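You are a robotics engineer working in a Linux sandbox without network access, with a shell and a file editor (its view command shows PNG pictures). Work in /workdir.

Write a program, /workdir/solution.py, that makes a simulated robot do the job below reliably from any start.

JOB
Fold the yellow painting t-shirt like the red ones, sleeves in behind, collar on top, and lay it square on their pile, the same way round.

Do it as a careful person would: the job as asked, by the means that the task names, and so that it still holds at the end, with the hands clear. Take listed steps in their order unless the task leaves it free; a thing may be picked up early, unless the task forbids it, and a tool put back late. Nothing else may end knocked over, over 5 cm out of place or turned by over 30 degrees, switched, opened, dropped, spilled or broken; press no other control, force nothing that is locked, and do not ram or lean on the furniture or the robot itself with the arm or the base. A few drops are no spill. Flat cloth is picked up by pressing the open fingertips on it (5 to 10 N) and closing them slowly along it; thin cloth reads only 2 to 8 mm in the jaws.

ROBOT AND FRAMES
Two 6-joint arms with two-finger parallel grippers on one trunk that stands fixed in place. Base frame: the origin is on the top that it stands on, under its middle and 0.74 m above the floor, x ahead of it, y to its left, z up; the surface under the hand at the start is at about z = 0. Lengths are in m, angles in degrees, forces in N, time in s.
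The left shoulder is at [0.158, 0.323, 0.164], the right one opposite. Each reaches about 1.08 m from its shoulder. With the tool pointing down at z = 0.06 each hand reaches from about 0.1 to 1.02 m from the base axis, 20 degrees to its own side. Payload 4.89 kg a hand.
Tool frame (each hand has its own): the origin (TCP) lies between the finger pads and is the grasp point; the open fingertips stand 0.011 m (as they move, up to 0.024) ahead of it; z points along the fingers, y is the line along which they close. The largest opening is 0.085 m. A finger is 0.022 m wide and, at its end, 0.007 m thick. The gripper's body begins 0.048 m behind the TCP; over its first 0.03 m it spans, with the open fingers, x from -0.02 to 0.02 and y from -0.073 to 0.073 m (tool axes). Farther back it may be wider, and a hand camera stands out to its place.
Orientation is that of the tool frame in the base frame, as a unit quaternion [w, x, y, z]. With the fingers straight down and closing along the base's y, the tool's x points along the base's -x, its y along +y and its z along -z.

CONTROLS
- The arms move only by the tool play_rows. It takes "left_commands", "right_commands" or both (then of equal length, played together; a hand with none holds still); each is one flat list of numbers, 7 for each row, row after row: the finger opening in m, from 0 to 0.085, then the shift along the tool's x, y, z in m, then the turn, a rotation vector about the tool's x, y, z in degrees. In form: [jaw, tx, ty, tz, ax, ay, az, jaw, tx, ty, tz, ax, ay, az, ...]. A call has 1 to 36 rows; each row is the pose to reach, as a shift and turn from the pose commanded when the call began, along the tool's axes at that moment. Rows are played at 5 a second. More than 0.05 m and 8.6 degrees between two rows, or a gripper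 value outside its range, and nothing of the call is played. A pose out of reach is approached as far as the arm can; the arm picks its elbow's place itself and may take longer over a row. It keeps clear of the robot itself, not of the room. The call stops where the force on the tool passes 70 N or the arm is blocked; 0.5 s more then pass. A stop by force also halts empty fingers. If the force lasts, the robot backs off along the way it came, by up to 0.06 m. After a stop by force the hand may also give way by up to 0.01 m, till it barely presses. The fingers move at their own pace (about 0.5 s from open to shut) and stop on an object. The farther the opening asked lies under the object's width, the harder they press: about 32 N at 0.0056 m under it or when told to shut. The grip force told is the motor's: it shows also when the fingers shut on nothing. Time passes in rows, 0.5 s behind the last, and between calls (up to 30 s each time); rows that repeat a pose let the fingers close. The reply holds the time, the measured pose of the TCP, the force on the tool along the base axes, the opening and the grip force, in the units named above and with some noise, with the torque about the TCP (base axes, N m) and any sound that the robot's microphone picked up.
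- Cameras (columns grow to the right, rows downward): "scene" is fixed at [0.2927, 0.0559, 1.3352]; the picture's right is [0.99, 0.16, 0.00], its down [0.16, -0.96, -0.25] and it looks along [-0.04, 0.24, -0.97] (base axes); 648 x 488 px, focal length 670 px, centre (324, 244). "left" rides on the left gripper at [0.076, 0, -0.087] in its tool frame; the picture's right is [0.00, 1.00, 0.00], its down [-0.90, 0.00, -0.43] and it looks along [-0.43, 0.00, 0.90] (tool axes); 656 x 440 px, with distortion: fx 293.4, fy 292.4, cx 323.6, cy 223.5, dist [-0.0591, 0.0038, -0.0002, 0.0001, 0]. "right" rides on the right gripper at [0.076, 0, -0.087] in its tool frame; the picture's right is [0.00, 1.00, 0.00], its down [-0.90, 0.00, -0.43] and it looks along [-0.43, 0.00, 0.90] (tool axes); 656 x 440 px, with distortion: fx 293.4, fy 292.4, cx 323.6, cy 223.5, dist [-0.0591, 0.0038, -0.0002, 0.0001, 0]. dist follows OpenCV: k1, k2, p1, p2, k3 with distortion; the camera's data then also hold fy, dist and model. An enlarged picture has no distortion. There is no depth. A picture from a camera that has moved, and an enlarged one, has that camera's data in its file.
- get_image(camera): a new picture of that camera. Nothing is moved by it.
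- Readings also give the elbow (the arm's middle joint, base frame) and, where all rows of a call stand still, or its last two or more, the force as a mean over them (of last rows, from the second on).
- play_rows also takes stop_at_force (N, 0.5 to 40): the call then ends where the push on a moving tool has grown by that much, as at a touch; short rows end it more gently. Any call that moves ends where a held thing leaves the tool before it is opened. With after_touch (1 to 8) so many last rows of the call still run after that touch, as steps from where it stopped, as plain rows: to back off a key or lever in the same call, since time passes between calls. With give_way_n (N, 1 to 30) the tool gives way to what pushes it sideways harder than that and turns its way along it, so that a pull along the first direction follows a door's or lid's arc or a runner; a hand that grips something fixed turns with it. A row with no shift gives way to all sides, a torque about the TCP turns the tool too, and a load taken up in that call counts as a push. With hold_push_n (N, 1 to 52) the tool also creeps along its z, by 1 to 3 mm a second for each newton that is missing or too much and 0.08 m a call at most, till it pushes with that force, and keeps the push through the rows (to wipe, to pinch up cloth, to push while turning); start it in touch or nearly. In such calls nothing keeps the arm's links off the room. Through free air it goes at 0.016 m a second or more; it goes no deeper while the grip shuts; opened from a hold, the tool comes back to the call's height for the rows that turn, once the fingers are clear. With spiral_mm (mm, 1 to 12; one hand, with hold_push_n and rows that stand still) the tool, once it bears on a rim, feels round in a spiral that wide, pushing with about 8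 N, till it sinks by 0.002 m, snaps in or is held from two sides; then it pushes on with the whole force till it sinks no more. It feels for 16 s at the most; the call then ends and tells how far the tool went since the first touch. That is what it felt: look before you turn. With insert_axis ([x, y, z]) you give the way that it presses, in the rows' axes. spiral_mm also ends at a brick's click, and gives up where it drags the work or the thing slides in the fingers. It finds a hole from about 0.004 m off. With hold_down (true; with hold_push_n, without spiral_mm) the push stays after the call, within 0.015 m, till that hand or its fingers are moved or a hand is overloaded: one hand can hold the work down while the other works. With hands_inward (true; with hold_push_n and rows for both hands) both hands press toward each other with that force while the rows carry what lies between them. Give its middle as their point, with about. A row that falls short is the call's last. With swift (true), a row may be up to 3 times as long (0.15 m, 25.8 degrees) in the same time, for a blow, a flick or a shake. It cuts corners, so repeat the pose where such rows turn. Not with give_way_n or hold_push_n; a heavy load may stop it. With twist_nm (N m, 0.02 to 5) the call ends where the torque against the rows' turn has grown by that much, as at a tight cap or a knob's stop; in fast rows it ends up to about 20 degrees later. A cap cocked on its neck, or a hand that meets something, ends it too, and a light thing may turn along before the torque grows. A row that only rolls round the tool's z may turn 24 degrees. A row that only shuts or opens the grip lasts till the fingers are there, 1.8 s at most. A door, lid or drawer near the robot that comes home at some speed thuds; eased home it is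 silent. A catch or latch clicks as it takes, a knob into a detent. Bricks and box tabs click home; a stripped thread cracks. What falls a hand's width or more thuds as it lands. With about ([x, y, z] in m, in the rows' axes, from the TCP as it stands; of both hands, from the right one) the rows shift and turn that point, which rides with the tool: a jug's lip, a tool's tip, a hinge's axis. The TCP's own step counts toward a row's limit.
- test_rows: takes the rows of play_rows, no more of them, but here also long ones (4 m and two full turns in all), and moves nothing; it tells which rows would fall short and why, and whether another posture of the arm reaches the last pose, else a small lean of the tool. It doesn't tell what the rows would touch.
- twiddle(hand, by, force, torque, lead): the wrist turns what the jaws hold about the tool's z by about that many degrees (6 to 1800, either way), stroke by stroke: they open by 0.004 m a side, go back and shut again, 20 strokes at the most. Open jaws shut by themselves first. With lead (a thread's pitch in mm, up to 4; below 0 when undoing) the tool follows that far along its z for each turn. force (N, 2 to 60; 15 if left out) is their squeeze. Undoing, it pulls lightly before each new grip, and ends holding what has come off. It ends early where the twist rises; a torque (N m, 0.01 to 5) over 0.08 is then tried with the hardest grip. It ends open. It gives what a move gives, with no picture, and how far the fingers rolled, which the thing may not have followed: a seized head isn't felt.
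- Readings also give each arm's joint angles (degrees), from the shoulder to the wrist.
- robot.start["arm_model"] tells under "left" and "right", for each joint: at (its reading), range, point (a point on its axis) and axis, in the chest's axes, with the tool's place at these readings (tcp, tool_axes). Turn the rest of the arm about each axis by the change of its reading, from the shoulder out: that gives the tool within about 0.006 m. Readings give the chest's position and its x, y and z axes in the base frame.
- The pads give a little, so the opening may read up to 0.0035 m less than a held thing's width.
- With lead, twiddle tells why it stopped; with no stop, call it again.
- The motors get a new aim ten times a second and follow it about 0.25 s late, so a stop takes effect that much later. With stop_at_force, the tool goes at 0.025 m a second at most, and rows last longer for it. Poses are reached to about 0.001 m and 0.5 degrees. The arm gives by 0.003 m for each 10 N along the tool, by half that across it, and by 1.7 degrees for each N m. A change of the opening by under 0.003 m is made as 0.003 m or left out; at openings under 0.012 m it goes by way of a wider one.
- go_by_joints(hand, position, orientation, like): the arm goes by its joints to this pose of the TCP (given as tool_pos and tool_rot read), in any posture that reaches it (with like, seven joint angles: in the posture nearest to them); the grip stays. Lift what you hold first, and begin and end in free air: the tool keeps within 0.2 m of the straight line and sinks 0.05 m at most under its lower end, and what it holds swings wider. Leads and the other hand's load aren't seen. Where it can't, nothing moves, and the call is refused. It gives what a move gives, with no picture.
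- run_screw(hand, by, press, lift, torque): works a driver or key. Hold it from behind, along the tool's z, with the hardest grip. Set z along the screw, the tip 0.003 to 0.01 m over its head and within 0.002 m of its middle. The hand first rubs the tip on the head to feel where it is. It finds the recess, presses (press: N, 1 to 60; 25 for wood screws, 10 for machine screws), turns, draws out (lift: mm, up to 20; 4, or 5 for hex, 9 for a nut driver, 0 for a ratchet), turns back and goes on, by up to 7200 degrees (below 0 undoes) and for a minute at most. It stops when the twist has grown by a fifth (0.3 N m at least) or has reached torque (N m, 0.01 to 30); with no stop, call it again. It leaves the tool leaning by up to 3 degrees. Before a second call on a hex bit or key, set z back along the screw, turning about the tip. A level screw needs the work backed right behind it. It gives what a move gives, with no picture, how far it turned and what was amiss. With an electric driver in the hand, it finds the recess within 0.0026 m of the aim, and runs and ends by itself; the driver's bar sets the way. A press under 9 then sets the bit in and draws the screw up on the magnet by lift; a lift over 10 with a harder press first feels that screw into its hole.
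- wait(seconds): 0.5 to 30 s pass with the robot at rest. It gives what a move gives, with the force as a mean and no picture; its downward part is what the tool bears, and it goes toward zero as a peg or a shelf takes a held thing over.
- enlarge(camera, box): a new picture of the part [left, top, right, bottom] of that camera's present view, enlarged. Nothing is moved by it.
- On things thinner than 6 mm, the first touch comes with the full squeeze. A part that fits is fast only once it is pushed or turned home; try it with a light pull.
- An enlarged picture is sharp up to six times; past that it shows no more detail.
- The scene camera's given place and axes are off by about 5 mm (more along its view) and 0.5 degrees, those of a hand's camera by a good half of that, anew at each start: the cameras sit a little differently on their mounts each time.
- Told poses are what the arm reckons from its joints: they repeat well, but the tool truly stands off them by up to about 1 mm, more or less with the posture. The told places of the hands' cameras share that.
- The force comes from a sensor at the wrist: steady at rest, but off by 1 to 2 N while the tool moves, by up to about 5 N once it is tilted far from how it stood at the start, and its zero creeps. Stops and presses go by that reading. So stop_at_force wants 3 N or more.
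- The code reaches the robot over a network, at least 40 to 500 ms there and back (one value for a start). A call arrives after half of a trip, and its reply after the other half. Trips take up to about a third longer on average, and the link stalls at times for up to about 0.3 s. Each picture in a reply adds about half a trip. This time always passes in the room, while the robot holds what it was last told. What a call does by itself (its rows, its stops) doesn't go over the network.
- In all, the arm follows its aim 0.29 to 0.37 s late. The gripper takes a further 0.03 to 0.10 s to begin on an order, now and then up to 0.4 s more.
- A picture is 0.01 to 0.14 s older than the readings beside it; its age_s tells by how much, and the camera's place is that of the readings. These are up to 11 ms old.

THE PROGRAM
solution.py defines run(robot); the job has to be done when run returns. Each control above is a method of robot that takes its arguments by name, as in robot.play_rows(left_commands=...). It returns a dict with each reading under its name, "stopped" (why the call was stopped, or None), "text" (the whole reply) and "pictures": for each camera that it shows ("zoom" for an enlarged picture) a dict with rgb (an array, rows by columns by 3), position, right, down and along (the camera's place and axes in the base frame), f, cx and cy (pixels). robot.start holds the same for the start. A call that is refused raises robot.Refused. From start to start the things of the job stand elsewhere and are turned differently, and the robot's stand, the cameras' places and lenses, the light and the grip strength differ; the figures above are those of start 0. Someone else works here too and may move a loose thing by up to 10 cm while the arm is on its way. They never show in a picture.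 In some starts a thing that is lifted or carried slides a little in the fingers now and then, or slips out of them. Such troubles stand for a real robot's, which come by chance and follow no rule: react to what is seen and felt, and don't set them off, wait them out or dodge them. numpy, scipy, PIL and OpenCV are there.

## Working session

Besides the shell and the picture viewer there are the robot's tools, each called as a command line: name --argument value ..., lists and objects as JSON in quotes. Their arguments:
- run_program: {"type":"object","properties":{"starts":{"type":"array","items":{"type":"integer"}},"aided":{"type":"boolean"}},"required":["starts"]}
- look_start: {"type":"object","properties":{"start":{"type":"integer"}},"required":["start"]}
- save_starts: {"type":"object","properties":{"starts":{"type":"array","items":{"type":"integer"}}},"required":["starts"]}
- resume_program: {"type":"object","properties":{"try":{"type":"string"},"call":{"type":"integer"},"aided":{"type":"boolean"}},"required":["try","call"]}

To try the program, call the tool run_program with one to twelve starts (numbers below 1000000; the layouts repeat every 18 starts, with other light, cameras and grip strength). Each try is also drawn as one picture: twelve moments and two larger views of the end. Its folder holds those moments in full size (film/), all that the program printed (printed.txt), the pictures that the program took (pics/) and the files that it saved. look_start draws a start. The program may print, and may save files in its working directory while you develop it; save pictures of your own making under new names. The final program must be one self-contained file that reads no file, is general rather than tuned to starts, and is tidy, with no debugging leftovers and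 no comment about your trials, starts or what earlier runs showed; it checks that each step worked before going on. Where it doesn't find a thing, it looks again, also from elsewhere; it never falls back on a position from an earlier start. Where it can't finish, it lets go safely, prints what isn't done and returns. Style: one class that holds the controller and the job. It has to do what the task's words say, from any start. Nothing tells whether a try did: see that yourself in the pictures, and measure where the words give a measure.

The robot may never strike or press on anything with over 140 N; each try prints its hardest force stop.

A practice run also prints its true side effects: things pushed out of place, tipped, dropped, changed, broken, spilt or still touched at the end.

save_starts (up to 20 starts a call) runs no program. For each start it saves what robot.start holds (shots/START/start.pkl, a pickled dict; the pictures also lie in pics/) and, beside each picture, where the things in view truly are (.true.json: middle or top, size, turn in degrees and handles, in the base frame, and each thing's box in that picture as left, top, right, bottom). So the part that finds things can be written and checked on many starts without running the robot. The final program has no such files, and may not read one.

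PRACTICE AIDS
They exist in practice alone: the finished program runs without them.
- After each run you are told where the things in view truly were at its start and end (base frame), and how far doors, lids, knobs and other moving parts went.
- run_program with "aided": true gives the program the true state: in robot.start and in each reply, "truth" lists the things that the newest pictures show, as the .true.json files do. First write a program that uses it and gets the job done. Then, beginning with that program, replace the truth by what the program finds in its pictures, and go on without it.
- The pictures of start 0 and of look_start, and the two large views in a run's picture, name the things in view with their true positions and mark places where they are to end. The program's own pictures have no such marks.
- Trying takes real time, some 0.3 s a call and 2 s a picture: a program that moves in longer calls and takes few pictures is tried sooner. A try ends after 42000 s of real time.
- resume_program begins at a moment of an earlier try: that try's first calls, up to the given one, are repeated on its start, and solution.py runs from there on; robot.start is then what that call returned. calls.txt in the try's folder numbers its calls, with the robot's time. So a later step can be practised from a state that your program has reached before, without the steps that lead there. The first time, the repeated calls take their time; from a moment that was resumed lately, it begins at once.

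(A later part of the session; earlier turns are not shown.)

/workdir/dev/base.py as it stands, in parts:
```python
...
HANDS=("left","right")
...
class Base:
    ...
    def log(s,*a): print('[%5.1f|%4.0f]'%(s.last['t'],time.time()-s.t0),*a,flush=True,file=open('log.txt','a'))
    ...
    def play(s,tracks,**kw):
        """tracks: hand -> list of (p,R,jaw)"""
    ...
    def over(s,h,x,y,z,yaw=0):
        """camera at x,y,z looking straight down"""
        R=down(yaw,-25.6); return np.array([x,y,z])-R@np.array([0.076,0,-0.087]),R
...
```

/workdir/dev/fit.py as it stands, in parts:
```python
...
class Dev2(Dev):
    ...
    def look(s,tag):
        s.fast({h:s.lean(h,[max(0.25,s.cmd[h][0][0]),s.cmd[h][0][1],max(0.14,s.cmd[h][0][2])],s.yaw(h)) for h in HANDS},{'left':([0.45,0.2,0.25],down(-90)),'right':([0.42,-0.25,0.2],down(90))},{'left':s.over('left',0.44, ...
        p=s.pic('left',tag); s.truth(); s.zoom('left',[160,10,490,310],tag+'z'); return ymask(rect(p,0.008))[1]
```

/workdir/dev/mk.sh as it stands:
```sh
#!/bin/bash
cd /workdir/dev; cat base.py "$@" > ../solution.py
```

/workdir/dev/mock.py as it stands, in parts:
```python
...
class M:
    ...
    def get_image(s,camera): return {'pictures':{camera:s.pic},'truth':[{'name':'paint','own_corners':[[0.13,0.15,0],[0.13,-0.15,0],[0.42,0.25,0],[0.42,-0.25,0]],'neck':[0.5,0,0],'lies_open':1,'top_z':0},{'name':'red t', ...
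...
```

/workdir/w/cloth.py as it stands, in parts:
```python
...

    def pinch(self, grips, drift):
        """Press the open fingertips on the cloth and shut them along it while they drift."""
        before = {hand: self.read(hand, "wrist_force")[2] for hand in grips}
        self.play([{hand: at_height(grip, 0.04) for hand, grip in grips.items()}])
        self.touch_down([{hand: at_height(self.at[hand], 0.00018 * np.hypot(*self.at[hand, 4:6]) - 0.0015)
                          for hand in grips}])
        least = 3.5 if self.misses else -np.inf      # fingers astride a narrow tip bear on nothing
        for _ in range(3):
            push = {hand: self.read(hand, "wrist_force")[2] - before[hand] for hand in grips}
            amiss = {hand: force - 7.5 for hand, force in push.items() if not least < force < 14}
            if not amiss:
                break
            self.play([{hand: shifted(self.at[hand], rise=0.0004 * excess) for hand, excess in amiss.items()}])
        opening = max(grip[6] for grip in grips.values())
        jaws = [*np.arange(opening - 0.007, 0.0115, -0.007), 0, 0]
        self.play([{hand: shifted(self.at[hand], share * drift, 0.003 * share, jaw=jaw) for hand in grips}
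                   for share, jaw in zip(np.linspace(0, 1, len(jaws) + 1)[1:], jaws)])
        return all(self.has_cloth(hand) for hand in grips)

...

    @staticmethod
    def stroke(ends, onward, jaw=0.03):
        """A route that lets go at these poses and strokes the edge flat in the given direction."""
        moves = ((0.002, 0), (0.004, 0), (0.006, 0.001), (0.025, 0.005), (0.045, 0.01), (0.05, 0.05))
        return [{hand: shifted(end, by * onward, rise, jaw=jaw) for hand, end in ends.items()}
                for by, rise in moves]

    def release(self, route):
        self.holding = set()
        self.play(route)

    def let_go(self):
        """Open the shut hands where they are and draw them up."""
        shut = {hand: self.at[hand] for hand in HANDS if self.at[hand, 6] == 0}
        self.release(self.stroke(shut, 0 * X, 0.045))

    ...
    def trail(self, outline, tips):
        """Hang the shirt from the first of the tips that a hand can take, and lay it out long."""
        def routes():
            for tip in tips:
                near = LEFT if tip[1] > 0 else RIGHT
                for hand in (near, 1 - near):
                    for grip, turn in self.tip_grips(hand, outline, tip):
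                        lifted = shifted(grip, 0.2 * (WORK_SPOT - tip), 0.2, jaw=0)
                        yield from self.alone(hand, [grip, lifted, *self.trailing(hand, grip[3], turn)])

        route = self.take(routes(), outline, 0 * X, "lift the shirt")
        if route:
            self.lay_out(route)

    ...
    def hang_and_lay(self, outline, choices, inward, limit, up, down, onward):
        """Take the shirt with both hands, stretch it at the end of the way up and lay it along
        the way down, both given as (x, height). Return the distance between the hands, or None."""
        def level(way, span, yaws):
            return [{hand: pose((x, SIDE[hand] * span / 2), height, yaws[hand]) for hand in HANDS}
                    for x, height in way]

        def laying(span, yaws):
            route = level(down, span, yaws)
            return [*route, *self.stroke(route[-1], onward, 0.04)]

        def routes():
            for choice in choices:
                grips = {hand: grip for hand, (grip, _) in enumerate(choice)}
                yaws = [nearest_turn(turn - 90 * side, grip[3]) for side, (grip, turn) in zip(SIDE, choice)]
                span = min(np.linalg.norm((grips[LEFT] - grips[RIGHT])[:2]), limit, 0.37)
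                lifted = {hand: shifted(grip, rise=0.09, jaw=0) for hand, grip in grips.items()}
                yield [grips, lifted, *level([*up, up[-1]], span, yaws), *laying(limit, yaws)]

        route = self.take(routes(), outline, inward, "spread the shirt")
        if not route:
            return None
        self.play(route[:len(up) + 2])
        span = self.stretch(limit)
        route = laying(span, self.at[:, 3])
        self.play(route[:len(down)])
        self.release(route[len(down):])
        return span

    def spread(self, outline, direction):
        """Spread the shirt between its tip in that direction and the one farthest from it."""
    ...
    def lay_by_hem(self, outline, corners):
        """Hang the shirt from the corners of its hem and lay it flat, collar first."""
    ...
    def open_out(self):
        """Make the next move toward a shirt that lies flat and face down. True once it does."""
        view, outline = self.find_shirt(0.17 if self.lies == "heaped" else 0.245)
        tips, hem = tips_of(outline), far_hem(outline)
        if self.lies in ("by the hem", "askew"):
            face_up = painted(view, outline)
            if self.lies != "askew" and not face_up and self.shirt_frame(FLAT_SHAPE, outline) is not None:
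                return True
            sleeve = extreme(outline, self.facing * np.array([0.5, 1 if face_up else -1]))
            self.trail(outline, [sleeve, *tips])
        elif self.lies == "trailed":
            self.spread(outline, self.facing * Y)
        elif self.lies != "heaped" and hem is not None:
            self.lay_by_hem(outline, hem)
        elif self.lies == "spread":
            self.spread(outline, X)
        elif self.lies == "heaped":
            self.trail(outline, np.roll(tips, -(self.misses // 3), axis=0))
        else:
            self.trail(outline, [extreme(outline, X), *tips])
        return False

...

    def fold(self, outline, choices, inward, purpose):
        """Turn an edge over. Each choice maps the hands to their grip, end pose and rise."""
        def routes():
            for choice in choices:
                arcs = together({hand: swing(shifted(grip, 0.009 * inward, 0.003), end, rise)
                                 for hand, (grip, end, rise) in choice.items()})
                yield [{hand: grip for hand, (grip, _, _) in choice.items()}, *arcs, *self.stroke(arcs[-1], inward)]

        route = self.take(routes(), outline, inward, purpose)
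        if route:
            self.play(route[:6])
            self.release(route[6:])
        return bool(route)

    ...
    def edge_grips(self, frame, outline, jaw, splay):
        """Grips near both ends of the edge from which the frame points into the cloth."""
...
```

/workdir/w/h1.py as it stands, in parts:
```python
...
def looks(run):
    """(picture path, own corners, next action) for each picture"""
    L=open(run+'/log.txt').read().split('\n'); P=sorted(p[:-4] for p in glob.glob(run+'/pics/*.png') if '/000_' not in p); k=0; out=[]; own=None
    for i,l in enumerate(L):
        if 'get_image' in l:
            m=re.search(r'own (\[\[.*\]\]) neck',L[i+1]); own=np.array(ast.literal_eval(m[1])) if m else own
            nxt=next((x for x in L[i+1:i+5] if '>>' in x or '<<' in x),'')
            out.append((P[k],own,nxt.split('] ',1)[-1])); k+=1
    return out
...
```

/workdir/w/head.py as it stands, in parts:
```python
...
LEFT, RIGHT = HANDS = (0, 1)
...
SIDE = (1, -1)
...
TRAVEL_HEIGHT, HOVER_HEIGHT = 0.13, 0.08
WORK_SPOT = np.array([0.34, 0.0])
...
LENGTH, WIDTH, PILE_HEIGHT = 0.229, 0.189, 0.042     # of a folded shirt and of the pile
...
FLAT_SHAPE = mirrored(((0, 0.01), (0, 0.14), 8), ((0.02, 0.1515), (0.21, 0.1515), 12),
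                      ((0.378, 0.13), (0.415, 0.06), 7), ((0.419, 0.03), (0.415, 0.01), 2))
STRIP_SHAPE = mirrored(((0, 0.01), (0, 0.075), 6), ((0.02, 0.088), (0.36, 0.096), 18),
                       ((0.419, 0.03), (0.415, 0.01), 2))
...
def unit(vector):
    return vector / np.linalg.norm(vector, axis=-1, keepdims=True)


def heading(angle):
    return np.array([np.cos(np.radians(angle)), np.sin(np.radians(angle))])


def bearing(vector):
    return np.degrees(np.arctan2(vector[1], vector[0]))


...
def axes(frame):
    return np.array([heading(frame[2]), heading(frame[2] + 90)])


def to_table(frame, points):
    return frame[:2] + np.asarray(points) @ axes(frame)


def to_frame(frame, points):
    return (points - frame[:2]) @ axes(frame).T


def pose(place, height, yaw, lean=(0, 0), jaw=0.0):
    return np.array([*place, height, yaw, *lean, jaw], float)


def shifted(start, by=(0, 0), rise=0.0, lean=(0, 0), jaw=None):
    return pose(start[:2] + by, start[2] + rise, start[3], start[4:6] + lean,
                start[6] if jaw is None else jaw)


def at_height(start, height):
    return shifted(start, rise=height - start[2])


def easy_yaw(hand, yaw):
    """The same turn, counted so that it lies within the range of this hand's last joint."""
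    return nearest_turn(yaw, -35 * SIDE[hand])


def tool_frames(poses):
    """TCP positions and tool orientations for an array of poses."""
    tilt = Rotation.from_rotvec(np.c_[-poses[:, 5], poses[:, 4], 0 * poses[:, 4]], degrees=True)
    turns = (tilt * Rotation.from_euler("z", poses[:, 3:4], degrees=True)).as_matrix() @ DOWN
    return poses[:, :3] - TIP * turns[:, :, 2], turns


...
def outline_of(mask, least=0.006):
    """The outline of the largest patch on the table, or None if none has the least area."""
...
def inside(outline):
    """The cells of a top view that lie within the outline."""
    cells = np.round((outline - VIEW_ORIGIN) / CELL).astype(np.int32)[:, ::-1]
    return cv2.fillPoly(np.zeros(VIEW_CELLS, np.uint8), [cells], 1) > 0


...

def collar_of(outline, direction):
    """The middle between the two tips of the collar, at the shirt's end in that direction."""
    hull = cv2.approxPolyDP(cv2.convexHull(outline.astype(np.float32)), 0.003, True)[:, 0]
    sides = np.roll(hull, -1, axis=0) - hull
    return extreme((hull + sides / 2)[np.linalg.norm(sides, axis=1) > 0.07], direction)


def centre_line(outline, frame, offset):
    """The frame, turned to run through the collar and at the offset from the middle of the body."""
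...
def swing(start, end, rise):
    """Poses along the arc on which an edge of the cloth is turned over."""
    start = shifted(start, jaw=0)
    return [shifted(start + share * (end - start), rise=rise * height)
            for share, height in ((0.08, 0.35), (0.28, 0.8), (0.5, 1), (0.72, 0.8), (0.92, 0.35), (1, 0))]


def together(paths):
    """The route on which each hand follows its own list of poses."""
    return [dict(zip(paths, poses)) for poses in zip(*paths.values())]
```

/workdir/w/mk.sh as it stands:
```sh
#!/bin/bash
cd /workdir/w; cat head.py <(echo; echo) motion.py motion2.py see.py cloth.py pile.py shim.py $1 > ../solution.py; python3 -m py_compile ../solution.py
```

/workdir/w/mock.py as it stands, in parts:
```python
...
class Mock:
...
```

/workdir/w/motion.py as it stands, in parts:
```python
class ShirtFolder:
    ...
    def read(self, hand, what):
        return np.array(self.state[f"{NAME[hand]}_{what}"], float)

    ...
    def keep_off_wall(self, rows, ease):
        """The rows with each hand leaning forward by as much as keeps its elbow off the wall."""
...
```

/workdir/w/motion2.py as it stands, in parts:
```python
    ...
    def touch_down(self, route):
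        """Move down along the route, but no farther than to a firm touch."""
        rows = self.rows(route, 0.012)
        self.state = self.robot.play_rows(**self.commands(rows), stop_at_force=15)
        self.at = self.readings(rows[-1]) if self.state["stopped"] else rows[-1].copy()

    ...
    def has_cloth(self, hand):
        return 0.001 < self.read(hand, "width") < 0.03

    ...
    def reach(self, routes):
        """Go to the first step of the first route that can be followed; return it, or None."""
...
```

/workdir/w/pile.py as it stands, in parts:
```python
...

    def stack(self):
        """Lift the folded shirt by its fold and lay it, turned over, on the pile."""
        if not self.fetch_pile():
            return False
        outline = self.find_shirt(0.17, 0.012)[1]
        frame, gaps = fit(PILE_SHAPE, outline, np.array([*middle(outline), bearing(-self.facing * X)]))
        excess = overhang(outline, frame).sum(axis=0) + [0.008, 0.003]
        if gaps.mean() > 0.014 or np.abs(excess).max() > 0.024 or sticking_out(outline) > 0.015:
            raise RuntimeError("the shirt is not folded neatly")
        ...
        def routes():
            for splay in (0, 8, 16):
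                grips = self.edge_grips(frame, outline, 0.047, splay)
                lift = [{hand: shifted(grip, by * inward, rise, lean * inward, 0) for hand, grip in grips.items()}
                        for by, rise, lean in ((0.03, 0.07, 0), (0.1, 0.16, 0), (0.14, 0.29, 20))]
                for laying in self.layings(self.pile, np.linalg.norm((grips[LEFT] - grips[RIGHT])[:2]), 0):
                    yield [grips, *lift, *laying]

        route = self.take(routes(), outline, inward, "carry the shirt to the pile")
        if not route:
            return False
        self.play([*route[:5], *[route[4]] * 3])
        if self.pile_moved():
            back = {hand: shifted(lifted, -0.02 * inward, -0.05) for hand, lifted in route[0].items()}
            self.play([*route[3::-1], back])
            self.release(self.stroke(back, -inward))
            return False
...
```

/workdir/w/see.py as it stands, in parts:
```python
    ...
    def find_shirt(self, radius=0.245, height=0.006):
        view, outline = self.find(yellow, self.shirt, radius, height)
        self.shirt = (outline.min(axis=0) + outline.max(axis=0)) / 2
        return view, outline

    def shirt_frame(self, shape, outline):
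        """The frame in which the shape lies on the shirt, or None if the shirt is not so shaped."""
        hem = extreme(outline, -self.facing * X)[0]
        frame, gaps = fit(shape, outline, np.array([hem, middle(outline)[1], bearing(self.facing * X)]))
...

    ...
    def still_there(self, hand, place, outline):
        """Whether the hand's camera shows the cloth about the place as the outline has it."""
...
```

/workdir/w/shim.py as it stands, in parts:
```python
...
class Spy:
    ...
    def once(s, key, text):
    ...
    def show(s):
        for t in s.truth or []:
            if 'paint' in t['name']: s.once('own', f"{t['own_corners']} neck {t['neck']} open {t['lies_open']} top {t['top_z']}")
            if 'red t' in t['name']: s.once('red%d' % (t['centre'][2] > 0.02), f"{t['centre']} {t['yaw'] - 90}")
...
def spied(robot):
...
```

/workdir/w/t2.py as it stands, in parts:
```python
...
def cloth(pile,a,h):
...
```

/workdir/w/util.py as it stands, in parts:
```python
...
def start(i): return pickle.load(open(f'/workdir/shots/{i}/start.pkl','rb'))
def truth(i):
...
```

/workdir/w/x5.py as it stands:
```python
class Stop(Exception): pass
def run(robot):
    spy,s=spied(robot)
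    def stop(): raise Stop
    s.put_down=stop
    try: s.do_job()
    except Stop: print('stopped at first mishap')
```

View /tmp/m.png

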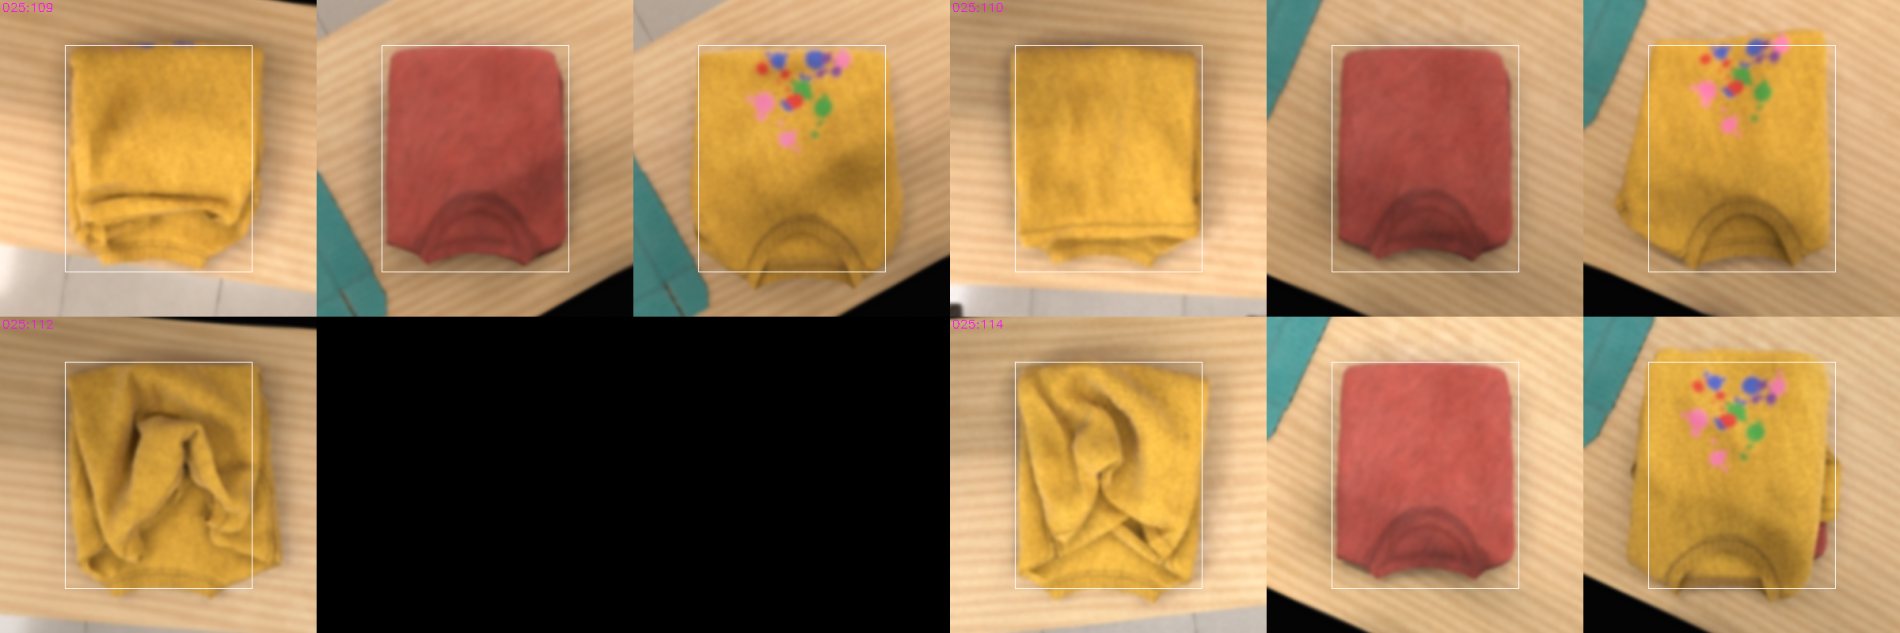

